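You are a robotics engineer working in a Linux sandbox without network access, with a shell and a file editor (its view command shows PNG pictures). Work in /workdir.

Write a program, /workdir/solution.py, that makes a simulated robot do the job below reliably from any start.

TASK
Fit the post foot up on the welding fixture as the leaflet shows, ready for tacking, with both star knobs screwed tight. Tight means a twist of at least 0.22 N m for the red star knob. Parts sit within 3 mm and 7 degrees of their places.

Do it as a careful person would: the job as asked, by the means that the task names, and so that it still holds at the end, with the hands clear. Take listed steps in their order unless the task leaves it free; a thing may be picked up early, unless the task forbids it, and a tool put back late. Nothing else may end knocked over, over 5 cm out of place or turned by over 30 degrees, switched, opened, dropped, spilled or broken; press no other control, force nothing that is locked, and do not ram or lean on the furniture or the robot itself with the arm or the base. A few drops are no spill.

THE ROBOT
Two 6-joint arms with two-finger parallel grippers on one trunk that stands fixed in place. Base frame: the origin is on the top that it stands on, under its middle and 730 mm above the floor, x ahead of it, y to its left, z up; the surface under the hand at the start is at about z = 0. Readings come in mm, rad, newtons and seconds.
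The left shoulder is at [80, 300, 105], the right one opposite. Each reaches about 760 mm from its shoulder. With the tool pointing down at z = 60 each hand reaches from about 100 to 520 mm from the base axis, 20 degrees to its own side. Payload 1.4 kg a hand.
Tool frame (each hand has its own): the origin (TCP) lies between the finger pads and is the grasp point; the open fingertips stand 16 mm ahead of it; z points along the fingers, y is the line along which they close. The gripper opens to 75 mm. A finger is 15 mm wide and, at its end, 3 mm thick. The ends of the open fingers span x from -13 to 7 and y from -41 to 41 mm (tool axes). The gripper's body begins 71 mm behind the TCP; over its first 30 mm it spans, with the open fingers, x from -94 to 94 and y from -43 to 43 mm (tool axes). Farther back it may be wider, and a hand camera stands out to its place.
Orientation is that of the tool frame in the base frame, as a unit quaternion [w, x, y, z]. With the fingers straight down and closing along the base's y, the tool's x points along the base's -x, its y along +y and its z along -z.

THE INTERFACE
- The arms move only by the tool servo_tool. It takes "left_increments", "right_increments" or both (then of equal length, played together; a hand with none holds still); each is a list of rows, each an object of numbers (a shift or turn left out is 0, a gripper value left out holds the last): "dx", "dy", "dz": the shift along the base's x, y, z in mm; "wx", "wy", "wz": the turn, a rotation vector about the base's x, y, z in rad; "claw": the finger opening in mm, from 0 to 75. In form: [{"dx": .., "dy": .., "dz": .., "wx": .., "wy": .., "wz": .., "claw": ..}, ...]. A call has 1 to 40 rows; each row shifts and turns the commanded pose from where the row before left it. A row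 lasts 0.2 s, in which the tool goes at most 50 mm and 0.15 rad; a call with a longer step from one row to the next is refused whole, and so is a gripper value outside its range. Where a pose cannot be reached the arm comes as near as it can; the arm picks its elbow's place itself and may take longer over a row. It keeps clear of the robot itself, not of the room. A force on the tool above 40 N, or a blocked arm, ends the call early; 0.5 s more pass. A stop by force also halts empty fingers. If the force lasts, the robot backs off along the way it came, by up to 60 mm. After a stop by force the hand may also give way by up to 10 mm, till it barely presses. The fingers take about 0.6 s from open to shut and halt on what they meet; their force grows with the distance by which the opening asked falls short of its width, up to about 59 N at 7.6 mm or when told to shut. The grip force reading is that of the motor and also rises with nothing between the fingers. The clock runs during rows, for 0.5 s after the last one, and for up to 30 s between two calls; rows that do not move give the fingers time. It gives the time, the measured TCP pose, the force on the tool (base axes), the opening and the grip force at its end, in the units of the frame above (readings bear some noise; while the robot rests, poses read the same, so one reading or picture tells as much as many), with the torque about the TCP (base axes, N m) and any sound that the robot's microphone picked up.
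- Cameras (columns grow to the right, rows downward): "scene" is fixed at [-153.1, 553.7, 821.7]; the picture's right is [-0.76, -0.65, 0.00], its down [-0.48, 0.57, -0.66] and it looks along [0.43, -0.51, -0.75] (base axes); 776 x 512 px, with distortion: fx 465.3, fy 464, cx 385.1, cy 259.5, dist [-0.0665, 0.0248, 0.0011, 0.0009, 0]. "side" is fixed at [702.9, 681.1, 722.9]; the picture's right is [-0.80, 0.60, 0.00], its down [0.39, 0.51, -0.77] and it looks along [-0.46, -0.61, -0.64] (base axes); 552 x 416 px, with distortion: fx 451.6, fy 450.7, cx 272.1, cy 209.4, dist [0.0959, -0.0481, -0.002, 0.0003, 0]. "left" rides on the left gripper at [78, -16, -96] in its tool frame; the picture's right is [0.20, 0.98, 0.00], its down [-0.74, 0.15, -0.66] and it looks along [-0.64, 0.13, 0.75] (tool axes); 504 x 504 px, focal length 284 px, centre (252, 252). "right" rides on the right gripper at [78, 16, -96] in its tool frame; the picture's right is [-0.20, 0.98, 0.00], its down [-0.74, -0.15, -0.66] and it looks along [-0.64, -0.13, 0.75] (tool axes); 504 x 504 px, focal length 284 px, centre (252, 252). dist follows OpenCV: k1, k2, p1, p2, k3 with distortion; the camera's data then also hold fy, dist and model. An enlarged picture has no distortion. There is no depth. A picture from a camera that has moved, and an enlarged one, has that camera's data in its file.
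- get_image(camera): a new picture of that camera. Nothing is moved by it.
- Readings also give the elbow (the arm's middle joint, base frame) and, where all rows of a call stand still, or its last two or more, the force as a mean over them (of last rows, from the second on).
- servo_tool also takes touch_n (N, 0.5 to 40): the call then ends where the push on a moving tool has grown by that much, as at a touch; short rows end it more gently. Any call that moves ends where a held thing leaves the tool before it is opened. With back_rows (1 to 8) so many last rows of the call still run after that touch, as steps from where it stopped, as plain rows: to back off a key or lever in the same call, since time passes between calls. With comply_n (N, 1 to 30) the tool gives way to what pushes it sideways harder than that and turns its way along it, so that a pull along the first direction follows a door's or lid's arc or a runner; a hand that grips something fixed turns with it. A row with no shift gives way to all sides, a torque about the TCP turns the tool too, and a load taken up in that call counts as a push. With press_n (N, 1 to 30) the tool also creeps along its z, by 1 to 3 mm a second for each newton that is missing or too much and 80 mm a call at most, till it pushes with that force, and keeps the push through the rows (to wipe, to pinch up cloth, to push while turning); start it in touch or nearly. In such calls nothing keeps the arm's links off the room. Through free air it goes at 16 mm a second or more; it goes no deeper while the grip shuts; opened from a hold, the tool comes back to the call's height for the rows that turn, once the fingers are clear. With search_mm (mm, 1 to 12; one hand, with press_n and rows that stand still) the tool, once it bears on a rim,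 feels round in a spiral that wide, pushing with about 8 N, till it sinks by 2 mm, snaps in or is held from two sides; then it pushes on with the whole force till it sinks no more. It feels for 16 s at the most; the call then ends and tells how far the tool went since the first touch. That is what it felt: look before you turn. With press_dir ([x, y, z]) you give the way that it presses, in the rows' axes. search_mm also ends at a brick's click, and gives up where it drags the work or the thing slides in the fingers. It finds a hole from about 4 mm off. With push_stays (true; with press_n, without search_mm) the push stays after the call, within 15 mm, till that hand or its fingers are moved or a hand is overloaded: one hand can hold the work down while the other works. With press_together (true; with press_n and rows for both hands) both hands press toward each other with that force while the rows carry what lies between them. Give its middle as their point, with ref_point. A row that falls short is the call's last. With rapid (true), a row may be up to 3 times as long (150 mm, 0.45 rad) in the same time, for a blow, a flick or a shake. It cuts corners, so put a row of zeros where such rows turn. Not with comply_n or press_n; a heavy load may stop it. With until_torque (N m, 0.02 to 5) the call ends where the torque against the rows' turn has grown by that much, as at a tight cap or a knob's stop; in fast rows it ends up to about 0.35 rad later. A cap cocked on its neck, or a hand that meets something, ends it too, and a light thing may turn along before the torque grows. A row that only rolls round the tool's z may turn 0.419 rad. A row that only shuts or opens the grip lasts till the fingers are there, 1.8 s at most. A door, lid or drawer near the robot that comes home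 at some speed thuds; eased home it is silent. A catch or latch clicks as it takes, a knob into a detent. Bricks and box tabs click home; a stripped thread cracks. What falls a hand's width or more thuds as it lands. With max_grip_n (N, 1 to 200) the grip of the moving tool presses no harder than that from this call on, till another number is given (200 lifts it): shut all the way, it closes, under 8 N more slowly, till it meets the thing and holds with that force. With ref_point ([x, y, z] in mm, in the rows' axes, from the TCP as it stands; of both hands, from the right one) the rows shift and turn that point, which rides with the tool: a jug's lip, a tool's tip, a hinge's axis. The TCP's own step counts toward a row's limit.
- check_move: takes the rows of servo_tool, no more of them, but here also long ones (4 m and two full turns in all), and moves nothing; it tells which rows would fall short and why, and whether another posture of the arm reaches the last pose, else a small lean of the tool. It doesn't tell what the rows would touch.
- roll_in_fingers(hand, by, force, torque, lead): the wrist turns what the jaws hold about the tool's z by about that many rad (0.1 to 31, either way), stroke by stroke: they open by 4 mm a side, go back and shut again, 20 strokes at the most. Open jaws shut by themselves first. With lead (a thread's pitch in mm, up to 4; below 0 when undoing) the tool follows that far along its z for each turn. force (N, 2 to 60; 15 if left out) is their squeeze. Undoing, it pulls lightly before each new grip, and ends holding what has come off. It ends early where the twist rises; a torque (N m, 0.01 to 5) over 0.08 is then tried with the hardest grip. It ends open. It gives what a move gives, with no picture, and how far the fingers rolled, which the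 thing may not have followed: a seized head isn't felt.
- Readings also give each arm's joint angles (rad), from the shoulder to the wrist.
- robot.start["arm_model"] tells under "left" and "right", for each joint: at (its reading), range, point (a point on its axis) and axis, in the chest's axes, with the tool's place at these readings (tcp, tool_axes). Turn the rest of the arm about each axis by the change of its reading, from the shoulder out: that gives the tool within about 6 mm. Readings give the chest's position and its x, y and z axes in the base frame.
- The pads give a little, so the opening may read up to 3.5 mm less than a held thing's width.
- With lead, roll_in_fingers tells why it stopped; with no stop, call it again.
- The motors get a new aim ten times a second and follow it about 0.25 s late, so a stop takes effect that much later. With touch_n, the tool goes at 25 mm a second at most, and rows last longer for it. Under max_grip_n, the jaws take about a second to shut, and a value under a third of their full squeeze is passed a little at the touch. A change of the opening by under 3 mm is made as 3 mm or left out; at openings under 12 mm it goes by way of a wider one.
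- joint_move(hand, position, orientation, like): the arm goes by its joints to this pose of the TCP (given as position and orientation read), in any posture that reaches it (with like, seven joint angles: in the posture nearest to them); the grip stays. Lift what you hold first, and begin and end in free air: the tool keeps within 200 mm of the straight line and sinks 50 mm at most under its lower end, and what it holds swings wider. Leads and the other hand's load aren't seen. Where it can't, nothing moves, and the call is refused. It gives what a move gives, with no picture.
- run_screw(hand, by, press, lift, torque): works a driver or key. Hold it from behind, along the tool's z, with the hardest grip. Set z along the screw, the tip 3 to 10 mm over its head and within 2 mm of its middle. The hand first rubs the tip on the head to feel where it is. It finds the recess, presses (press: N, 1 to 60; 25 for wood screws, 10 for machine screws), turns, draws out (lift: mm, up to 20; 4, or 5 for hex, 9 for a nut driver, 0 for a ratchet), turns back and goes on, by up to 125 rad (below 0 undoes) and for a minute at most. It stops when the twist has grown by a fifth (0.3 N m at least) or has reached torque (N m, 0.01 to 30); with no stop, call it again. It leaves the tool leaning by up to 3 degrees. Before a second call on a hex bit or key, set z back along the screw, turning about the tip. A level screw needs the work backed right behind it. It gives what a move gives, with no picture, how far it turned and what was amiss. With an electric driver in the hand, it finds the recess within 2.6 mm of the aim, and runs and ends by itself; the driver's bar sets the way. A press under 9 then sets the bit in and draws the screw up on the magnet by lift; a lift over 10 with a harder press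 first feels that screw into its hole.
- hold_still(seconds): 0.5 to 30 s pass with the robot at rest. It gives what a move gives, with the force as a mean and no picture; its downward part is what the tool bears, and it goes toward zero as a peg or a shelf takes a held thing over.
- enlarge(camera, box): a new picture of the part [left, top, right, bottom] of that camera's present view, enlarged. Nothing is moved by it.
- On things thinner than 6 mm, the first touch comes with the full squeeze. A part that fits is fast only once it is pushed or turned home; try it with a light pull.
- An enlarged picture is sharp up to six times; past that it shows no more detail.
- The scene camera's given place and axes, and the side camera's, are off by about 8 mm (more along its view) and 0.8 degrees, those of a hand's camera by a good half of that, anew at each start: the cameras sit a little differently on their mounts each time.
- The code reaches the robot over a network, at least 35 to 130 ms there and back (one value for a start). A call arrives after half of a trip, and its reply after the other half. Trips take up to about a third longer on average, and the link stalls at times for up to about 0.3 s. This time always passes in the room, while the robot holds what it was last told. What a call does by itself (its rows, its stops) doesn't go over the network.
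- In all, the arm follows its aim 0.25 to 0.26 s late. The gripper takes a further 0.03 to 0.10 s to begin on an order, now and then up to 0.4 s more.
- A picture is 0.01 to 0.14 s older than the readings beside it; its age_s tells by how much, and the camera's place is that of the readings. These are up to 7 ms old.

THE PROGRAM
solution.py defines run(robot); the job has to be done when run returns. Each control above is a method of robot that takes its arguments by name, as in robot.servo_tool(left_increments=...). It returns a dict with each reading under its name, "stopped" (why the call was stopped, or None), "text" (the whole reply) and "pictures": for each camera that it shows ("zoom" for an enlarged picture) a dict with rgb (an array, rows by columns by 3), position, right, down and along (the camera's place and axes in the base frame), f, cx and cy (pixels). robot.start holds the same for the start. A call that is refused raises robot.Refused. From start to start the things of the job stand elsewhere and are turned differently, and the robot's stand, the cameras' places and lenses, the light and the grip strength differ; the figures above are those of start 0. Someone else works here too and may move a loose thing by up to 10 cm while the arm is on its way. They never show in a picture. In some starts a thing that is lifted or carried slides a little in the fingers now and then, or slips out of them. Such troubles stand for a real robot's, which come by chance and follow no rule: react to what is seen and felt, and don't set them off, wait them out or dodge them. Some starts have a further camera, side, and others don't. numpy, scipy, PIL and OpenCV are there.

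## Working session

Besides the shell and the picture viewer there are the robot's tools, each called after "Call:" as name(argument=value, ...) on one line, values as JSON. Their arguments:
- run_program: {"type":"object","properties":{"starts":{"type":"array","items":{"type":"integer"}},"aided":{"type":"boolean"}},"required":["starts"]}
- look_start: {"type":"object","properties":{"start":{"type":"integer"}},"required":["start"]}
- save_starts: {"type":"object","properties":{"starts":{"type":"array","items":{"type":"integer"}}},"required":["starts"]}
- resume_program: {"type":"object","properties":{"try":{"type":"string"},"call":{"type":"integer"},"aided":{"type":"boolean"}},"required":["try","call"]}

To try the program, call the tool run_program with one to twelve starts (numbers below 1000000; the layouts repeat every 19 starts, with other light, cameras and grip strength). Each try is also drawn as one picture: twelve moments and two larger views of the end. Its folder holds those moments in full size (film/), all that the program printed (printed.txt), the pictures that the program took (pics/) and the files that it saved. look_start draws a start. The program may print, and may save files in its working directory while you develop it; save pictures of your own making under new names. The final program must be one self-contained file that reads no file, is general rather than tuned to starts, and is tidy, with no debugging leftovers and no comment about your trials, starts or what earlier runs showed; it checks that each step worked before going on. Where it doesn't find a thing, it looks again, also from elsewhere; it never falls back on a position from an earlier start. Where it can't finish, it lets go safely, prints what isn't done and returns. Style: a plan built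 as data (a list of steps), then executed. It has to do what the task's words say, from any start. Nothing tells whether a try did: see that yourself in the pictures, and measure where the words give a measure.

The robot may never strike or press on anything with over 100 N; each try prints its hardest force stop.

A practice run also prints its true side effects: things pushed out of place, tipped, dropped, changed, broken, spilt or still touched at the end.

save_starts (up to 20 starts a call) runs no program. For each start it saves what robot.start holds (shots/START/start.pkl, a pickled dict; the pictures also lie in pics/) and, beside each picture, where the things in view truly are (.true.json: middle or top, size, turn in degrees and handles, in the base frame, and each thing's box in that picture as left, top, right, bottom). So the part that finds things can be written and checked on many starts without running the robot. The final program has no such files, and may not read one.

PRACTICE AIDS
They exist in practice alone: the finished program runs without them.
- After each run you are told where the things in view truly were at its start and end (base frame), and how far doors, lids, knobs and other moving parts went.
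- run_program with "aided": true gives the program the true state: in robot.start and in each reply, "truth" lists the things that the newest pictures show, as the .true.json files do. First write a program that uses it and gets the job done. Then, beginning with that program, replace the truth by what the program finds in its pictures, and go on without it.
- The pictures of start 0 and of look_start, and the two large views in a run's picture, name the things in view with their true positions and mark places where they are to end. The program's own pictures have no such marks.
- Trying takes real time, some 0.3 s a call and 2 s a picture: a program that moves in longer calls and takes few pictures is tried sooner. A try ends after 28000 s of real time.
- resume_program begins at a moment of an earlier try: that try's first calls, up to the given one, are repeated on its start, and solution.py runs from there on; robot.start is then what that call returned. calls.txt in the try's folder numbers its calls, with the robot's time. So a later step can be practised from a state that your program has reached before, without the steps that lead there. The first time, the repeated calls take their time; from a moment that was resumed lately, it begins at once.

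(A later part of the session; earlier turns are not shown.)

View /workdir/v/a.png

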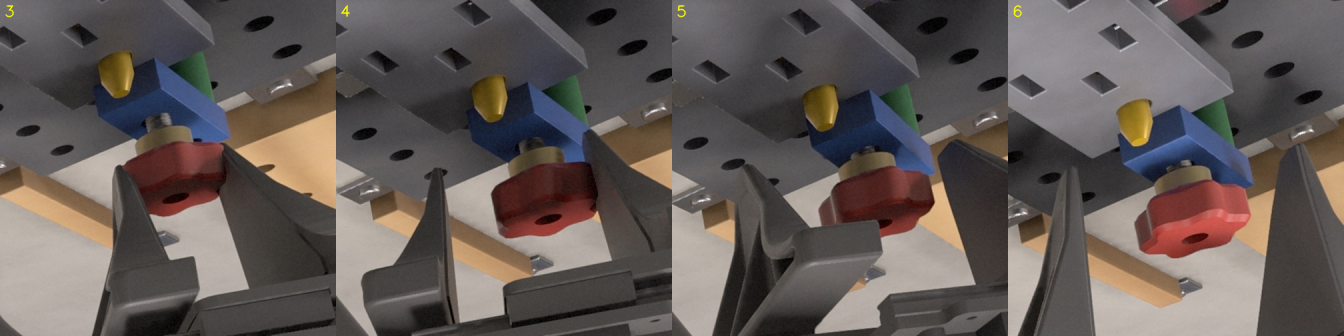

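```bash
cd /workdir && cat src/a_math.py src/b_kin.py src/c_shape.py src/d_parts.py
```

```text
"""Fits the post foot up on the welding fixture with two arms, guided by the cameras."""
import collections
import functools
import itertools
import math

import cv2
import numpy as np
from scipy.spatial import ConvexHull

cv2.setNumThreads(1)

# ---------------------------------------------------------------- poses (mm, rad; 4 x 4 matrices)

EX, EY, EZ = np.eye(3)
DEG = math.pi / 180
SPIN = np.array([np.cross(np.eye(3), axis) for axis in np.eye(3)])


def unit(v):
    v = np.asarray(v, float)
    return v / np.maximum(np.linalg.norm(v, axis=-1, keepdims=True), 1e-12)


def norm(v):
    return float(np.linalg.norm(v))


def rot(vector):
    return cv2.Rodrigues(np.asarray(vector, float).reshape(3, 1))[0]


def rotvec(R):
    axis = np.array([R[2, 1] - R[1, 2], R[0, 2] - R[2, 0], R[1, 0] - R[0, 1]]) / 2
    sine, cosine = norm(axis), (np.trace(R) - 1) / 2
    if sine < 1e-6:
        return axis if cosine > 0 else cv2.Rodrigues(np.ascontiguousarray(R))[0].ravel()
    return axis / sine * math.atan2(sine, cosine)


def pose(p=(0, 0, 0), R=None):
    T = np.eye(4)
    T[:3, 3] = p
    if R is not None:
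        T[:3, :3] = R
    return T


def shift(x=0., y=0., z=0.):
    return pose((x, y, z))


def turn(axis, degrees):
    return pose(R=rot(np.asarray(axis, float) * degrees * DEG))


def inv(T):
    return pose(-T[:3, :3].T @ T[:3, 3], T[:3, :3].T)


def apply(T, points):
    """The points carried by one pose, or by each of a stack of poses."""
    return np.asarray(points) @ np.swapaxes(T[..., :3, :3], -1, -2) + (T[:3, 3] if T.ndim == 2 else T[..., None, :3, 3])


def nudge(T, d):
    """T shifted by d[:3] and turned by d[3:] about its own origin, in the outer frame's axes."""
    return pose(T[:3, 3] + d[:3], rot(d[3:]) @ T[:3, :3])


def gap(A, B):
    """The nudge that takes pose A to pose B."""
    return np.r_[B[:3, 3] - A[:3, 3], rotvec(B[:3, :3] @ A[:3, :3].T)]


def align(a, b):
    """The least rotation that takes direction a to direction b."""
    axis = np.cross(a, b)
    if norm(axis) < 1e-9 and np.dot(a, b) < 0:
        return rot(unit(np.cross(a, EX if abs(a[0]) < .9 else EY)) * math.pi)
    return rot(unit(axis) * math.atan2(norm(axis), np.dot(a, b)))


def orthonormal(M):
    u, _, vt = np.linalg.svd(M)
    return u @ vt


def from_quaternion(q):
    v = np.asarray(q[1:], float)
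    return rot(unit(v) * 2 * math.atan2(norm(v), q[0]))


def cross(a, b):
    a, b = np.asarray(a), np.asarray(b)
    return np.stack([a[..., 1] * b[..., 2] - a[..., 2] * b[..., 1], a[..., 2] * b[..., 0] - a[..., 0] * b[..., 2],
                     a[..., 0] * b[..., 1] - a[..., 1] * b[..., 0]], -1)


def dot(a, b):
    return np.einsum("...i,...i->...", a, b)


def wrap(angle):
    return (angle + math.pi) % (2 * math.pi) - math.pi


def yaws(count):
    return np.array([turn(EZ, 360 * i / count) for i in range(count)])


SAME = np.eye(4)
DOWN = turn(EY, 180)


# ---------------------------------------------------------------- arm kinematics

SIDE = {"left": 1, "right": -1}
LINKS = np.array([[0, 0, 0], [20.4, 0, 105], [0, 0, 264], [-60, 0, 244.6], [0, 0, 74], [0, 0, 0], [44, 0, 166.2]])
AXES = np.array([EZ, EY, EY, EY, EX, EZ])
SPINS = [np.cross(np.eye(3), axis) for axis in AXES]
LOW = np.array([-2.55, -1.536, .42, -1.536, -1.536, -2.059])
HIGH = np.array([2.55, 2.059, 3.054, 1.536, 1.536, 2.059])


def shoulder(hand):
    return np.array([60., 300. * SIDE[hand], 0.])


def chain(hand, q):
    """Tool pose, and a point on each joint's axis with that axis; for one set of angles or a stack of them."""
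    p, R = shoulder(hand) + np.zeros(q.shape[:-1] + (3,)), np.eye(3)
    sines, cosines = np.sin(q)[..., None, None], np.cos(q)[..., None, None]
    points, axes = [], []
    for j, K in enumerate(SPINS):
        p = p + R @ LINKS[j]
        R = R @ (np.eye(3) + sines[..., j, :, :] * K + (1 - cosines[..., j, :, :]) * (K @ K))
        points.append(p)
        axes.append(R @ AXES[j])
    T = np.zeros(q.shape[:-1] + (4, 4))
    T[..., :3, :3], T[..., :3, 3], T[..., 3, 3] = R, p + R @ LINKS[6], 1
    return T, np.stack(points, -2), np.stack(axes, -2)


def forward(hand, q):
    return chain(hand, q)[0]


def joints(hand, T):
    """Joint angles for one tool pose or a stack of them; not a number where it is too far away."""
    R = T[..., :3, :3]
    w = T[..., :3, 3] - R @ LINKS[6] - shoulder(hand)
    yaw = np.arctan2(w[..., 1], w[..., 0])
    c, s = np.cos(yaw)[..., None], np.sin(yaw)[..., None]
    out, across = c * R[..., 0, :] + s * R[..., 1, :], c * R[..., 1, :] - s * R[..., 0, :]
    pitch = (np.arctan2(out[..., 2], R[..., 2, 2]) + 1) % (2 * math.pi) - 1
    r = np.hypot(w[..., 0], w[..., 1]) - LINKS[1, 0] - LINKS[4, 2] * np.sin(pitch)
    z = w[..., 2] - LINKS[1, 2] - LINKS[4, 2] * np.cos(pitch)
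    upper, fore = LINKS[2, 2], norm(LINKS[3])
    with np.errstate(invalid="ignore"):
        bend = np.arccos((r * r + z * z - upper ** 2 - fore ** 2) / (2 * upper * fore))
    lift = np.arctan2(r, z) - np.arctan2(fore * np.sin(bend), upper + fore * np.cos(bend))
    elbow = bend - math.atan2(LINKS[3, 0], LINKS[3, 2])
    return np.stack([yaw, lift, elbow, pitch - lift - elbow, -np.arcsin(np.clip(across[..., 2], -1, 1)),
                     np.arctan2(across[..., 0], across[..., 1])], -1)


def slack(q):
    """How far the joints are from their nearest stop; below zero out of reach."""
    return np.nan_to_num(np.minimum(q - LOW, HIGH - q), nan=-1.).min(-1)


# ---------------------------------------------------------------- solid models

def rectangle(width, depth, x=0., y=0.):
    return np.array([[-1, -1], [1, -1], [1, 1], [-1, 1]]) * [width / 2, depth / 2] + [x, y]


def circle(radius, x=0., y=0., sides=24):
    a = (np.arange(sides) + .5) * 2 * math.pi / sides
    return np.c_[x + radius * np.cos(a), y + radius * np.sin(a)]


def mirrored(half):
    """An anticlockwise outline from its right half, listed from the bottom up."""
    half = np.array(half, float)
    return np.r_[half, half[::-1] * [-1, 1]]


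class Shape:
    """A rigid thing: points along its edges to match with pictures, convex pieces for hiding and collision."""

    def __init__(self, spacing=1.5):
        self.spacing, self.lines, self.cones, self.pieces = spacing, [], [], []

    def line(self, a, b, face_a, face_b):
        count = max(1, int(norm(b - a) / self.spacing + .37))
        points = a + np.outer((np.arange(count) + .5) / count, b - a)
        self.lines.append(np.c_[points, np.tile(np.r_[(b - a) / count, face_a, face_b], (count, 1))])

    def rim(self, outline, z, up, frame=SAME, hole=False):
        points, R = apply(frame, np.c_[outline, np.full(len(outline), z)]), frame[:3, :3]
        for a, b in zip(points, np.roll(points, -1, 0)):
            self.line(a, b, R[:, 2] * up, unit(cross(b - a, R[:, 2])) * (-1 if hole else 1))

    def piece(self, outline, z0, z1, frame=SAME):
        self.pieces.append(apply(frame, [(x, y, z) for x, y in outline for z in (z0, z1)]))

    def prism(self, outline, z0, z1, holes=(), pieces=None, frame=SAME):
        for z, up in ((z0, -1), (z1, 1)):
            self.rim(outline, z, up, frame)
            for hole in holes:
                self.rim(hole, z, up, frame, hole=True)
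        sides = unit(np.roll(outline, -1, 0) - outline)
        outward = np.c_[sides[:, 1], -sides[:, 0], np.zeros(len(sides))] @ frame[:3, :3].T
        for i, (x, y) in enumerate(outline):
            if sides[i - 1, 0] * sides[i, 1] - sides[i - 1, 1] * sides[i, 0] > .45:
                self.line(*apply(frame, [(x, y, z0), (x, y, z1)]), outward[i - 1], outward[i])
        for part in [outline] if pieces is None else pieces:
            self.piece(part, z0, z1, frame)
        return self

    def lathe(self, profile, x=0., y=0.):
        """A convex turned piece; its profile is (radius, z) from the bottom up."""
        profile = np.array(profile, float)
        steps = np.diff(np.r_[[[0, profile[0, 1]]], profile, [[0, profile[-1, 1]]]], axis=0)
        faces = unit(np.c_[steps[:, 1], -steps[:, 0]])
        for (r, z), below, above in zip(profile, faces, faces[1:]):
            count = max(8, int(2 * math.pi * r / self.spacing + .37))
            out = np.c_[circle(1, sides=count), np.zeros(count)]
            self.lines.append(np.c_[out * r + [x, y, z], cross(EZ, out) * 2 * math.pi * r / count,
                                    out * below[0] + EZ * below[1], out * above[0] + EZ * above[1]])
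        self.cones += [(x, y, *a, *b) for a, b in zip(profile, profile[1:])]
        self.pieces.append(np.array([(u, v, z) for r, z in profile for u, v in circle(r, x, y, 12)]))
        return self

    def loft(self, sections):
        """A piece through a row of cross sections, each a loop of corners; the first is its free end."""
        sections = np.array(sections, float)
        for i, (a, b) in enumerate(zip(sections, sections[1:])):
            faces = unit(cross(np.roll(b, -1, 0) - a, b - np.roll(a, -1, 0)))
            faces *= np.sign(dot(faces, a + np.roll(a, -1, 0) - 2 * a.mean(0)))[:, None]
            for k in range(len(a)):
                self.line(a[k], b[k], faces[k - 1], faces[k])
                if i == 0:
                    self.line(a[k - 1], a[k], faces[k - 1], EZ * np.sign(a[0, 2] - b[0, 2]))
            self.pieces.append(np.r_[a, b])
        return self

    def finish(self):
        self.samples = np.concatenate(self.lines) if self.lines else np.zeros((0, 12))
        hulls = [np.unique(ConvexHull(p).equations.round(4), axis=0) for p in self.pieces]
        self.planes = np.concatenate(hulls)
        self.starts = np.cumsum([0] + [len(h) for h in hulls[:-1]])
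        self.corners = np.concatenate(self.pieces)
        self.low, self.high = self.corners.min(0), self.corners.max(0)
        self.middle = (self.low + self.high) / 2
        self.radius = np.linalg.norm(self.corners - self.middle, axis=1).max()
        return self

    def edges(self, eye):
        """Edge points facing the eye: place, step along the edge, outward direction, and whether on the outline."""
        P, step, a, b = np.split(self.samples, 4, axis=1)
        sight = unit(eye - P)
        fa, fb = dot(a, sight), dot(b, sight)
        seen = np.maximum(fa, fb) > .03
        rows = [np.c_[P, step, unit(a + b), np.minimum(fa, fb) < .03][seen]]
        for x, y, r0, z0, r1, z1 in self.cones:
            toward, slope = eye[:2] - [x, y], (r1 - r0) / (z1 - z0)
            cosine = (r0 + slope * (eye[2] - z0)) / max(norm(toward), 1e-6)
            if abs(cosine) < 1:
                count = max(1, int((z1 - z0) / self.spacing + .37))
                for angle in math.atan2(toward[1], toward[0]) + math.acos(cosine) * np.array([1, -1]):
                    out = np.array([math.cos(angle), math.sin(angle), 0])
                    along = (out * (r1 - r0) + EZ * (z1 - z0)) / count
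                    points = out * r0 + [x, y, z0] + np.outer(np.arange(count) + .5, along)
                    rows.append(np.c_[points, np.tile(np.r_[along, unit(out - EZ * slope), 1], (count, 1))])
        return np.concatenate(rows)

    def distance(self, points):
        """About how far the points are outside; below zero inside."""
        heights = points @ self.planes[:, :3].T + self.planes[:, 3]
        return np.maximum.reduceat(heights, self.starts, axis=-1).min(-1)

    def hides(self, points, eye, margin=0.):
        """Which points the eye cannot see for this shape, grown by the margin."""
        ray = points - eye
        t = np.clip(ray @ (self.middle - eye) / dot(ray, ray), 0, 1)
        near = np.linalg.norm(eye + ray * t[:, None] - self.middle, axis=1) < self.radius + 2 * margin + 1
        hidden = np.zeros(len(points), bool)
        if near.any():
            start = (points[near] @ self.planes[:, :3].T + self.planes[:, 3] - margin).astype(np.float32)
            end = (self.planes[:, :3] @ eye + self.planes[:, 3] - margin).astype(np.float32)
            t = start / (start - end + 1e-9)
            enter = np.where(start > 0, np.where(end > 0, 2, t), 0)
            leave = np.where((end > 0) & (start <= 0), t, 1)
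            hidden[near] = (np.maximum.reduceat(enter, self.starts, axis=1)
                            < np.minimum.reduceat(leave, self.starts, axis=1)).any(1)
        return hidden


class Rod:
    """A link of an arm, as a round-ended rod between two points."""

    def __init__(self, a, b, girth):
        self.a, self.b, self.girth = a, b, girth
        self.middle, self.radius = (a + b) / 2, np.linalg.norm(b - a, axis=-1) / 2 + girth

    def distance(self, points):
        a, along = self.a[..., None, :], (self.b - self.a)[..., None, :]
        t = np.clip(dot(points - a, along) / dot(along, along), 0, 1)
        return np.linalg.norm(points - a - t[..., None] * along, axis=-1) - self.girth

    def hides(self, points, eye, margin=0.):
        ray, centres = points - eye, np.linspace(self.a, self.b, 8) - eye
        squared, along = dot(ray, ray)[:, None], ray @ centres.T
        t = np.clip(along / squared, 0, 1)
        return (t * t * squared - 2 * t * along + dot(centres, centres) < (self.girth + margin) ** 2).any(1)


# ---------------------------------------------------------------- the parts, the furniture and the hand

UPRIGHT = pose(R=np.array([EY, EZ, EX]).T)
PEG = [(2.6, -13), (4.2, -11.4), (4.2, 0)]
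DECK = 24.
GREEN, YELLOW, BLUE, RED = (-.75, -.52), (.3, -1.9), (-.5, .65), (1.15, -.15)  # logs of red and blue over green


def box(x0, x1, y0, y1):
    return np.array([(x0, y0), (x1, y0), (x1, y1), (x0, y1)], float)


def tab(y):
    return [(y - 7, 0), (y - 7, -5.5), (y - 5.5, -7), (y + 5.5, -7), (y + 7, -5.5), (y + 7, 0)]


def plate(outline, pieces, pairs=()):
    """A 5 mm plate standing in the y-z plane; each of the pairs is a piece that it has on both sides."""
    pieces = list(pieces) + [np.array(piece) * [side, 1] for piece in pairs for side in (1, -1)]
    return Shape().prism(np.array(outline, float), -2.5, 2.5, pieces=pieces, frame=UPRIGHT)


def gusset_shape():
    body = [(-14, 0), (14, 0), (14, 32), (4, 32), (-14, 8)]
    return plate(body[:1] + tab(0) + body[1:], [body, tab(0)])


def cheek_shape():
    horn = [(30, 48.3), (28.3, 50), (21.7, 50), (20, 48.3), (20, 25)]
    middle = [(14, 25), (14, 48.3), (12.3, 50)]
    return plate(mirrored(tab(16) + [(30, 0)] + horn + middle), [box(-30, 30, 0, 25), mirrored(middle)],
                 [tab(16), horn + [(30, 25)]])


def web_shape():
    middle, top = [(10.3, 0), (12, 1.7), (12, 25)], [(7, 50), (7, 57.5), (5.5, 59)]
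    leg = [(18, 25), (18, 1.7), (19.7, 0), (23.3, 0), (25, 1.7)]
    return plate(mirrored(middle + leg + [(25, 50)] + top), [box(-25, 25, 25, 50), mirrored(middle), mirrored(top)],
                 [leg + [(25, 25)]])


def sole_shape():
    holes = [hole for s in (1, -1) for hole in (circle(5.6, 0, 60 * s), rectangle(6, 15, 0, 35 * s),
                                                rectangle(6, 15, 15, 16 * s), rectangle(6, 15, -15, 16 * s))]
    return Shape().prism(rectangle(50, 160), 0, 8, holes)


def crown_shape():
    return Shape().prism(rectangle(50, 70), 0, 6, [circle(11.3)] + [rectangle(15.3, 6.2, 0, y) for y in (17, -17)])


def knob_shape():
    ring = circle(1, sides=60)
    star = ring * (16.3 + 1.75 * np.cos((np.arange(60) + .5) * math.pi / 5))[:, None]
    shape = Shape().lathe([(10, 0), (10, 9.3)])
    for outline, z, up in ((star, 9.3, -1), (star, 20.3, 1), (star - 1.64 * ring, 22.2, 1)):
        shape.rim(outline, z, up)
    for z, up in ((0, -1), (22.2, 1)):
        shape.rim(circle(4.3), z, up, hole=True)
    for first in (0, 10, 20):
        shape.piece(star[np.array([-3, -1, 0, 2, 27, 29, 30, 32]) + first], 9.3, 20.3)
    shape.piece(circle(14.7, sides=12), 9.3, 21.6)
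    return shape


def pipe_shape():
    shape = Shape().lathe([(9.2, 0), (10.6, 1.4), (10.6, 83.6), (9.2, 85)])
    shape.rim(circle(7.8), 85, 1, hole=True)
    shape.rim(circle(7.8), 0, -1, hole=True)
    return shape


def fixture_shape():
    shape = Shape(2.).prism(rectangle(156, 336), -16.3, 0)
    for i, j in itertools.product(range(-2, 3), range(-5, 6)):
        if (i, abs(j)) == (0, 3):
            shape.lathe([(4, 0), (4, 41.3), (3, 42.5)], 0, 30 * j)
        else:
            shape.rim(circle(4.8, 30 * i, 30 * j, 14), 0, 1, hole=True)
        if (abs(i), abs(j)) in ((0, 2), (0, 4), (1, 1)):
            shape.rim(circle(8.74, 30 * i, 30 * j), 0, 1, hole=True)
    return shape.finish()


def furniture_shape():
    """The wooden holders that are screwed to the table round the fixture, in the fixture's frame."""
    holders = [(-60, 40, 230, 440, 20), (98, 112, 190, 350, 13), (-55, 45, -445, -225, 18)]
    lath, shape = (100, 130, -435, -175, 14), Shape(2.)
    for *sides, height in holders:
        shape.prism(box(*sides), -DECK, height - DECK)
    shape.piece(box(*lath[:4]), -DECK, lath[4] - DECK)
    for x, y in itertools.product((-36, 16), (265, 320)):
        shape.rim(circle(5.2, x, y, 14), 20 - DECK, 1, hole=True)
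    for x0, x1, y0, y1, _ in holders + [lath, (0, 0, -168, 168, 0)]:
        for y in (y0 - 11, y1 + 11):
            shape.prism(rectangle(23.5, 22, (x0 + x1) / 2, y), -DECK, 3 - DECK)
            shape.piece(circle(4.5, (x0 + x1) / 2, y, 6), -DECK, 6 - DECK)
    return shape.finish()


def walls_shape():
    """The room's walls along the far side and the right end of the table, in the fixture's frame."""
    shape = Shape()
    shape.piece(box(-400, 900, -1100, -625), -DECK, 900)
    shape.piece(box(460, 900, -1100, 1100), -DECK, 900)
    return shape.finish()


def mast_shape():
    shape = Shape().lathe([(51, 0), (51, 40)])
    for x0, x1, half, height in ((-34, 34, 34, 58), (-30, 30, 30, 118), (-55, 18, 22, 200), (-140, -15, 22, 450)):
        shape.piece(box(x0, x1, -half, half), 0, height)
    return shape.finish()


class Kind:
    """A sort of part: its shape and colour, into how many like turns it divides about its z, which of its
    directions can point up when it lies free, and its grips as (closing axis, width, points between the pads)."""

    def __init__(self, name, shape, colour, turns, ups, grips):
        self.name, self.shape, self.colour, self.grips = name, shape.finish(), colour, grips
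        self.round, self.symmetries = turns == 24, yaws(turns)
        self.skin = np.r_[shape.corners, shape.edges(np.array([900., 0, 0]))[::4, :3], shape.samples[::6, :3]]
        cloud = np.random.default_rng(0).uniform(shape.low, shape.high, (400, 3))
        self.core = cloud[shape.distance(cloud) < -1.5][:60]
        self.mass = 7.8e-6 * np.prod(shape.high - shape.low) * np.mean(shape.distance(cloud) < 0)
        self.ups = unit(ups)
        rests = [pose(R=align(up, EZ)) for up in self.ups]
        self.rests = [shift(z=-apply(T, shape.corners)[:, 2].min()) @ T for T in rests]


BAR = Kind("rest bar", Shape().prism(rectangle(78, 16), 0, 14).lathe(PEG, 30).lathe(PEG, -30), None, 2, [EZ, EY, -EZ],
           [(EY, 16, [(x, 0, 7.5) for x in (-18, 0, 18)]), (EZ, 14, [(x, 0, 7) for x in (-12, 0, 12)]),
            (EY, 8.4, [(x, 0, -7) for x in (-30, 30)])])
POST = Kind("heel post", Shape().lathe(PEG).lathe([(10, 0), (10, 22)]).lathe([(3.1, 22), (3.1, 26.3), (1.4, 28)]),
            GREEN, 24, [EZ, EX, (-.57, 0, -.82)], [(EY, 20, [(0, 0, z) for z in (4, 11, 17)])])
PIN = Kind("locating pin", Shape().lathe(PEG).lathe([(10, 0), (10, 14)]).lathe([(5.1, 14), (5.1, 26), (2.5, 34)]),
           YELLOW, 24, [EZ, EX, (-.94, 0, -.35)], [(EY, 20, [(0, 0, z) for z in (3, 8)]), (EY, 10.2, [(0, 0, 22)])])
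SOLE = Kind("sole plate", sole_shape(), None, 2, [EZ], [(EX, 50, [(0, y, 4) for y in (-8, 0, 8)])])
STRAP = Kind("clamp strap", Shape().prism(box(-11, 11, -21, 39), 0, 11.8, [circle(4.7), circle(3.9, 0, 30)]), BLUE, 1,
             [EZ, EX], [(EX, 22, [(0, y, 6) for y in (-8, 8, 22)]), (EZ, 12, [(0, y, 6) for y in (-12, 15)])])
KNOB = Kind("star knob", knob_shape(), RED, 6, [EZ, -EZ, EY, (0, -.8, .6)],
            [(EY, 31, [(0, 0, 15)]), (EX, 36, [(0, 0, 15)])])
GUSSET = Kind("gusset plate", gusset_shape(), None, 1, [EX, -EX],
              [(EX, 5, [(0, 8, 22), (0, 5, 14), (0, -3, 10)]), (EY, 28, [(0, 0, 5)])])
CHEEK = Kind("cheek plate", cheek_shape(), None, 2, [EX],
             [(EX, 5, [(0, 0, 38), (0, 0, 28), (0, 20, 14), (0, -20, 14)]), (EY, 60, [(0, 0, 12), (0, 0, 24)])])
WEB = Kind("web plate", web_shape(), None, 2, [EX],
           [(EX, 5, [(0, 0, 52), (0, 0, 46), (0, -14, 41), (0, 14, 41)]), (EY, 50, [(0, 0, 12), (0, 0, 26)])])
CROWN = Kind("crown plate", crown_shape(), None, 2, [EZ], [(EX, 50, [(0, y, 3) for y in (-10, 0, 10)])])
PIPE = Kind("socket pipe", pipe_shape(), None, 24, [EZ, EX], [(EY, 21.2, [(0, 0, z) for z in (22, 42, 66, 74)])])
FIXTURE, FURNITURE = fixture_shape(), furniture_shape()

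FINGER = [(14, 6, -6.4, -.1, 2.8), (-13.5, 6, -29.7, .75, 7.5), (-40, 6.2, -53.7, 2.55, 18.5), (-57, 10, -69, 2.5, 22)]
MOUNTS = {hand: pose((78.4, -16.2 * s, -96.2), orthonormal(np.array(
    [[.203 * s, .979, 0], [-.7383, .1528 * s, -.657], [-.6432, .1335 * s, .754]]).T)) for hand, s in SIDE.items()}


@functools.lru_cache(None)
def fingers_shape(opening, spacing=2., sections=4):
    """Both fingers, from their sections (z, front x, back x, inner face, outer face)."""
    shape = Shape(spacing)
    for side in (1, -1):
        shape.loft([[(x, side * (opening / 2 + y), z) for x, y in ((front, inner), (front, outer), (back, outer), (back, inner))]
                    for z, front, back, inner, outer in FINGER[:sections]])
    return shape.finish()


@functools.lru_cache(None)
def body_shape(opening):
    """The hand behind its fingers."""
    shape, half = Shape(16.), opening / 2
    for x0, x1, y0, y1, z0, z1 in ((-98, 12, half, half + 22, -71, -57), (-98, 12, -half - 22, -half, -71, -57),
                                   (-94, 4, -46, 46, -90, -66), (-96, -14, -32, 32, -195, -90)):
        shape.prism(box(x0, x1, y0, y1), z0, z1)
    return shape.finish()


def leaflet_shape(width=420., length=297., lean=27.):
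    """The leaflet's stand, with its origin in the middle of the board's foot."""
    board = turn(EY, lean - 90)
    strips = [box(s, s + length / 24, -width / 2, width / 2) for s in np.arange(24) * length / 24]
    shape = Shape(5.).prism(box(0, length, -width / 2, width / 2), -2, 0, pieces=strips, frame=board)
    shape.piece(box(length * math.sin(lean * DEG), 185, -width / 2, width / 2), 0, 150)
    return shape.finish()


LEAFLET = leaflet_shape()
```

```bash
cd /workdir && cat src/e_vision.py src/f_world.py
```

```text
# ---------------------------------------------------------------- pictures and model fitting

def sample(image, uv):
    """The image's values at pixel places of any shape."""
    flat = uv.reshape(-1, 2).astype(np.float32)
    count = len(flat)
    grid = np.zeros((count // 1024 + 1, 1024, 2), np.float32)
    grid.reshape(-1, 2)[:count] = flat
    values = cv2.remap(image, grid, None, cv2.INTER_LINEAR, borderMode=cv2.BORDER_CONSTANT, borderValue=0)
    return values.reshape(-1, *image.shape[2:])[:count].reshape(uv.shape[:-1] + image.shape[2:])


class View:
    """One picture with its lens, the camera's pose T, and the things in the way as (shape, pose, margin)."""

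    def __init__(self, picture):
        self.rgb, self.f = np.ascontiguousarray(picture["rgb"], np.uint8), float(picture["f"])
        self.centre = np.array([picture["cx"], picture["cy"]], float) - .5
        if "dist" in picture:
            lens = np.array([[self.f, 0, self.centre[0]], [0, picture.get("fy", self.f), self.centre[1]], [0, 0, 1]])
            even = np.array([[self.f, 0, self.centre[0]], [0, self.f, self.centre[1]], [0, 0, 1]])
            self.rgb = cv2.undistort(self.rgb, lens, np.array(picture["dist"], float), None, even)
        axes = np.array([picture["right"], picture["down"], picture["along"]], float).T
        self.told = pose(picture["position"], orthonormal(axes))
        self.T, self.size, self.blockers, self.cache = self.told, np.array(self.rgb.shape[1::-1]), [], {}

    @property
    def eye(self):
        return self.T[:3, 3]

    def pixels(self, points):
        local = self.T[:3, :3].T @ (points.reshape(-1, 3) - self.eye).T
        uv = local[:2] * (self.f / np.maximum(local[2], 1e-3)) + self.centre[:, None]
        return uv.T.reshape(points.shape[:-1] + (2,))

    def rays(self, uv):
        flat = (np.asarray(uv, float) - self.centre) / self.f
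        return unit(np.concatenate([flat, np.ones_like(flat[..., :1])], -1) @ self.T[:3, :3].T)

    def on_level(self, uv, z):
        rays = self.rays(uv)
        return self.eye + rays * (z - self.eye[2]) / np.minimum(rays[..., 2:], -1e-3)

    def scale(self, point):
        """Pixels to the millimetre at this point."""
        return self.f / max((point - self.eye) @ self.T[:3, 2], 1.)

    def covers(self, points, border=3):
        uv = self.pixels(points)
        return ((uv > border) & (uv < self.size - 1 - border)).all(-1)

    def sees(self, points, blockers=None):
        seen = self.covers(points)
        blockers = self.blockers if blockers is None else blockers
        if seen.any() and blockers:
            ray = points[seen].mean(0) - self.eye
            size = np.linalg.norm(points[seen] - self.eye - ray, axis=1).max()
            middles = np.array([T[:3, :3] @ shape.middle + T[:3, 3] for shape, T, _ in blockers]) - self.eye
            t = np.clip(middles @ ray / (ray @ ray), 0, 1)
            clear = np.linalg.norm(middles - t[:, None] * ray, axis=1) - 1.3 * size * t - 3
            for (shape, T, margin), clearance in zip(blockers, clear):
                if clearance < shape.radius + margin and seen.any():
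                    back = inv(T)
                    seen[seen] = ~shape.hides(apply(back, points[seen]), apply(back, self.eye), margin)
        return seen

    def slopes(self):
        """Gradients of brightness and two colour differences, in units of the least that counts as an edge."""
        if "slopes" not in self.cache:
            tone = cv2.LUT(self.rgb, (255 * ((np.arange(256) + 6) / 261) ** .7).astype(np.float32))
            mix = np.array([[.33, .34, .33], [.45, -.45, 0], [.25, .25, -.5]], np.float32)
            tone = cv2.GaussianBlur(cv2.transform(tone, mix), (0, 0), .9)
            gx, gy = cv2.Sobel(tone, -1, 1, 0, scale=.125), cv2.Sobel(tone, -1, 0, 1, scale=.125)
            floor = max(.9, 3.2 * float(np.percentile(np.linalg.norm(gx[::3, ::3], axis=2), 40)))
            self.cache["slopes"] = gx / floor, gy / floor
        return self.cache["slopes"]

    def coloured(self, colour):
        """Which pixels have this colour."""
        if colour not in self.cache:
            logs = np.log(cv2.blur(self.rgb, (3, 3)).astype(np.float32) + 4)
            tint = logs[..., ::2] - logs[..., 1:2]
            tint -= np.median(tint[::5, ::5], axis=(0, 1)).clip(-.2, .2)
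            along = tint @ unit(colour).astype(np.float32)
            self.cache[colour] = (along > .42 * norm(colour)) & (along > .92 * np.linalg.norm(tint, axis=2))
        return self.cache[colour]

    def hidden(self, blockers):
        """Which pixels look at the table through one of the blockers."""
        grid = np.dstack(np.meshgrid(*(np.linspace(4, size - 5, 100) for size in self.size))).reshape(-1, 2)
        coarse = ~self.sees(self.on_level(grid, 0.), blockers).reshape(100, 100)
        return cv2.dilate(cv2.resize(coarse.astype(np.uint8), tuple(self.size.tolist())), np.ones((5, 5))) > 0

    def grain(self, blur):
        """Each pixel's edge direction as a doubled angle, about 1 long on a clear edge, smeared by blur."""
        key = ("grain", round(2 * math.log2(max(blur, .7))))
        if key not in self.cache:
            gx, gy = self.slopes()
            xx, yy, xy = dot(gx, gx), dot(gy, gy), dot(gx, gy)
            energy = xx + yy
            around = cv2.GaussianBlur(energy, (0, 0), 2)
            field = np.dstack([xx - yy, 2 * xy]) / (.5 * energy + .7 * around + 1.2)[..., None]
            sigma = 2 ** (key[1] / 2)
            self.cache[key] = cv2.GaussianBlur(field, (0, 0), sigma) * math.hypot(1, sigma / 1.6)
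        return self.cache[key]

    def peaks(self, uv, normals, reach):
        """Edges across each normal within reach pixels: their offsets, and weights from 0 to 1."""
        steps = np.arange(-math.ceil(reach) - 1, math.ceil(reach) + 1.5)
        places = uv[:, None] + normals[:, None] * steps[:, None]
        gx, gy = (sample(g, places) for g in self.slopes())
        nx, ny = normals[:, 0, None, None], normals[:, 1, None, None]
        across, along = np.linalg.norm(gx * nx + gy * ny, axis=2), np.linalg.norm(gx * ny - gy * nx, axis=2)
        before, here, after = across[:, :-2], across[:, 1:-1], across[:, 2:]
        strength = np.maximum(here - 1.3 * along[:, 1:-1], 0) * (here >= before) * (here > after)
        offsets = steps[1:-1] + np.clip(.5 * (before - after) / np.minimum(before - 2 * here + after, -1e-6), -.5, .5)
        return offsets, strength ** 2 / (strength ** 2 + 1.) * (strength > .35)


class Outline:
    """The edges of a group of shapes that one view shows, in the frame of the pose T that carries the group."""

    def __init__(self, view, group, T, most=700):
        self.view, rows = view, []
        for shape, place in group:
            whole = T @ place
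            edges = shape.edges(apply(inv(whole), view.eye))
            edges = edges[view.covers(apply(whole, edges[:, :3]))]
            R = place[:3, :3].T
            rows.append(np.c_[apply(place, edges[:, :3]), edges[:, 3:6] @ R, edges[:, 6:9] @ R, edges[:, 9]])
        rows = np.concatenate(rows)
        stride = len(rows) // (2 * most) + 1
        rows = rows[::stride]
        own = [(shape, T @ place, 0.) for shape, place in group]
        rows = rows[view.sees(apply(T, rows[:, :3] + .35 * rows[:, 6:9]), own + view.blockers)]
        self.points, self.steps, self.outward, self.outer = rows[:, :3], rows[:, 3:6], rows[:, 6:9], rows[:, 9] > 0
        self.stride = stride

    def project(self, T):
        """Pixel places, normals and lengths of the edge points."""
        uv = self.view.pixels(apply(T, self.points))
        along = (self.view.pixels(apply(T, self.points + .1 * self.steps)) - uv) * 10
        length = np.linalg.norm(along, axis=1) + 1e-9
        return uv, np.c_[along[:, 1], -along[:, 0]] / length[:, None], np.minimum(length * self.stride, 15)

    def jacobian(self, T, normals):
        """How far each point moves along its normal for a nudge of T."""
        view, points = self.view, apply(T, self.points)
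        local = (points - view.eye) @ view.T[:3, :3]
        push = np.c_[normals, -dot(normals, local[:, :2]) / local[:, 2]] * view.f / local[:, 2:] @ view.T[:3, :3].T
        return np.c_[push, cross(points - T[:3, 3], push)]

    def scores(self, T, nudges, blur):
        """How well the edges lie on the picture's for each of many nudges of T."""
        if not len(self.points):
            return np.zeros(len(nudges))
        uv, normals, length = self.project(T)
        pick = slice(None, None, len(uv) // 160 + 1)
        arms = self.points[pick] @ T[:3, :3].T
        spins = (nudges[:, 3:] @ SPIN.reshape(3, 9)).reshape(-1, 3, 3)
        moved = arms @ (np.eye(3) - spins + spins @ spins / 2) + (T[:3, 3] + nudges[:, None, :3])
        field = sample(self.view.grain(blur), self.view.pixels(moved))
        nx, ny = normals[pick].T
        agreement = np.clip(field[..., 0] * (nx * nx - ny * ny) + field[..., 1] * 2 * nx * ny, -.3, 1)
        weight = length[pick] * np.where(self.outer[pick], 1, .7)
        return agreement @ weight / weight.sum()


class Fit:
    """A fitted pose T, the share of its edges found, their length in pixels, and the information on the pose."""

    def __init__(self, T, share=0., length=0., information=np.zeros((6, 6))):
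        self.T, self.share, self.length, self.information, self.merit = T, share, length, information, share


def spread(shift_mm, turn_degrees, R=np.eye(3)):
    """The covariance of a nudge, from its deviations along and about the axes R."""
    deviations = np.r_[np.ones(3) * shift_mm, np.ones(3) * turn_degrees * DEG]
    axes = np.kron(np.eye(2), R)
    return axes @ np.diag(deviations ** 2) @ axes.T


def refine(views, group, T, expected, covariance, reaches=(5, 3)):
    """Pull the pose T of a group of shapes onto the views' edges, held toward the expected pose."""
    prior, fit = np.linalg.inv(covariance), Fit(T)
    for round_, reach in enumerate(reaches):
        last = round_ == len(reaches) - 1
        found = []
        for view in views:
            outline = Outline(view, group, T)
            if len(outline.points):
                uv, normals, length = outline.project(T)
                found.append((outline.jacobian(T, normals), length, *view.peaks(uv, normals, reach),
                              np.where(outline.outer, 1, .6)))
        if not found:
            return Fit(T)
        J, length, offsets, weights, worth = (np.concatenate(x) for x in zip(*found))
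        d, pull = np.zeros(6), gap(T, expected)
        for width in np.geomspace(reach / 2, .7 if last else reach / 4, 6):
            miss = offsets - (J @ d)[:, None]
            likely = weights * np.exp(-.5 * (miss / width) ** 2)
            weight = likely.sum(1) / (likely.sum(1) + .25) * length / 30 / max(.45, width / 2) ** 2
            mean = (likely * miss).sum(1) / (likely.sum(1) + 1e-9)
            information = J.T @ (J * weight[:, None])
            d = d + np.linalg.solve(information + prior, J.T @ (weight * mean) + prior @ (pull - d))
        T = nudge(T, d)
        hit = (weights * np.exp(-.5 * ((offsets - (J @ d)[:, None]) / 1.2) ** 2)).max(1)
        fit = Fit(T, float(hit @ (length * worth) / (length @ worth)), float(hit @ length), information)
    return fit


def surprise(T, expected, covariance):
    """The squared number of deviations by which T is off the expected pose."""
    d = gap(expected, T)
    return float(d @ np.linalg.solve(covariance, d))


NOISE = np.clip(np.random.default_rng(1).normal(size=(1500, 6)), -2.5, 2.5)


def locate(views, group, expected, covariance, tries=3):
    """Search round the expected pose as far as the covariance allows, then refine; the best fit."""
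    outlines = [o for o in (Outline(view, group, expected) for view in views) if len(o.points) > 5]
    if not outlines:
        return Fit(expected)
    root = np.linalg.cholesky(covariance)
    motion = np.concatenate([o.jacobian(expected, o.project(expected)[1]) for o in outlines]) @ root
    _, sizes, modes = np.linalg.svd(motion / math.sqrt(len(motion)), full_matrices=False)
    seeds = [np.zeros(6)]
    if sizes[0] > 1.2:
        blur = max(1., np.prod(np.maximum(sizes[:3], 1)) ** (1 / 3) / 3.2)
        cloud = NOISE * 1.15 * np.where(sizes > .6 * blur, 1, 0)
        score = sum(o.scores(expected, cloud @ modes @ root.T, blur) for o in outlines) / len(outlines)
        score = score - .004 * dot(cloud, cloud)
        seeds = []
        for _ in range(tries):
            best = cloud[np.argmax(score)]
            score = np.where(np.linalg.norm((cloud - best) * sizes, axis=1) < 1.6 * blur, -9, score)
            width = blur
            while width > 1.5:
                near = best + NOISE[:300] * np.minimum(width / np.maximum(sizes, 1e-6), .7) * .8
                width /= 2
                rating = sum(o.scores(expected, near @ modes @ root.T, width) for o in outlines) / len(outlines)
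                best = near[np.argmax(rating - .004 * dot(near, near))]
            seeds.append(best @ modes @ root.T)
    fits = [refine(views, group, nudge(expected, seed), expected, covariance) for seed in seeds]
    return max(fits, key=lambda fit: fit.share - .004 * surprise(fit.T, expected, covariance))


# ---------------------------------------------------------------- what is known of the table

class Trouble(Exception):
    """Something did not go as meant; the step has to be looked at and tried anew."""


class Thing:
    """A part or a piece of furniture at the pose T."""

    def __init__(self, shape, T, kind=None, name=None):
        self.shape, self.T, self.kind, self.name = shape, T, kind, name or kind.name
        self.holder, self.step, self.depth = None, None, 0.

    @property
    def middle(self):
        return apply(self.T, self.shape.middle)


class Relief:
    """A height map of things, grown by each of the margins, to test many points at once."""

    CORNER, CELL, SIZE, MARGINS = np.array([-150., -825.]), 1.5, (620, 1130), (1.5, 4.5, 9.)

    def __init__(self, things):
        heights = np.full(self.SIZE, -99, np.float32)
        slabs = [apply(thing.T, piece) for thing in things for piece in thing.shape.pieces]
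        for slab in sorted(slabs, key=lambda corners: corners[:, 2].max()):
            outline = cv2.convexHull(((slab[:, :2] - self.CORNER) / self.CELL * 16).astype(np.int32)[:, ::-1].copy())
            cv2.fillConvexPoly(heights, outline, float(slab[:, 2].max()), shift=4)
        self.bare, self.maps = np.maximum(heights, 0), []
        for margin in self.MARGINS:
            disc = cv2.getStructuringElement(cv2.MORPH_ELLIPSE, (2 * round(margin / self.CELL) + 1,) * 2)
            self.maps.append(cv2.dilate(self.bare, disc) + margin * .6)
        self.wide = cv2.dilate(cv2.dilate(self.maps[-1], np.ones((35, 35))), cv2.getStructuringElement(cv2.MORPH_CROSS, (3, 3)), iterations=11)

    def cells(self, points):
        cells = np.clip((points[..., :2] - self.CORNER) / self.CELL + .5, 0, np.array(self.SIZE) - 1).astype(np.int32)
        return cells[..., 0] * self.SIZE[1] + cells[..., 1]

    def room(self, points):
        """For each point, how many of the margins it keeps."""
        index = self.cells(points)
        return sum((points[..., 2] > heights.ravel()[index]).astype(np.int8) for heights in self.maps)

    def height(self, points):
        return self.maps[-1].ravel()[self.cells(points)]

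    def ground(self, points):
        return self.bare.ravel()[self.cells(points)]

    def clears_link(self, points):
        """Whether an arm's link can have its middle at these points."""
        return points[..., 2] > self.wide.ravel()[self.cells(points)] + 35


class World:
    def __init__(self):
        self.things, self.cell, self.kept = [], [], (None, None)
        self.unseen = 85.
        self.add(mast_shape(), SAME, name="mast")
        for hand in SIDE:
            self.add(Shape().prism(rectangle(76, 204), 0, 8).finish(), pose(shoulder(hand)), name="arm's foot")

    def add(self, shape, T, kind=None, name=None):
        self.things.append(Thing(shape, T, kind, name))
        return self.things[-1]

    @property
    def fixture(self):
        return self.cell[0].T

    def set_fixture(self, T):
        """The furniture and the walls keep their places round the fixture."""
        self.cell = self.cell or [self.add(shape, T, name=name) for shape, name in (
            (FIXTURE, "fixture"), (FURNITURE, "furniture"), (walls_shape(), "walls"))]
        for thing in self.cell:
            thing.T = T

    def standing(self, without=None):
        return [thing for thing in self.things if thing.holder is None and thing is not without]

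    def relief(self, without=None):
        things = self.standing(without)
        key = b"".join(thing.T.tobytes() for thing in things)
        if self.kept[0] != key:
            self.kept = key, Relief(things)
        return self.kept[1]

    def blockers(self, without=(), margin=0.):
        return [(thing.shape, thing.T, margin) for thing in self.things if thing not in without]

    def unveil(self, views, *things):
        """Let everything but these things stand in the way of the views."""
        for view in views:
            view.blockers = view.hands + self.blockers(things)
        return views
```

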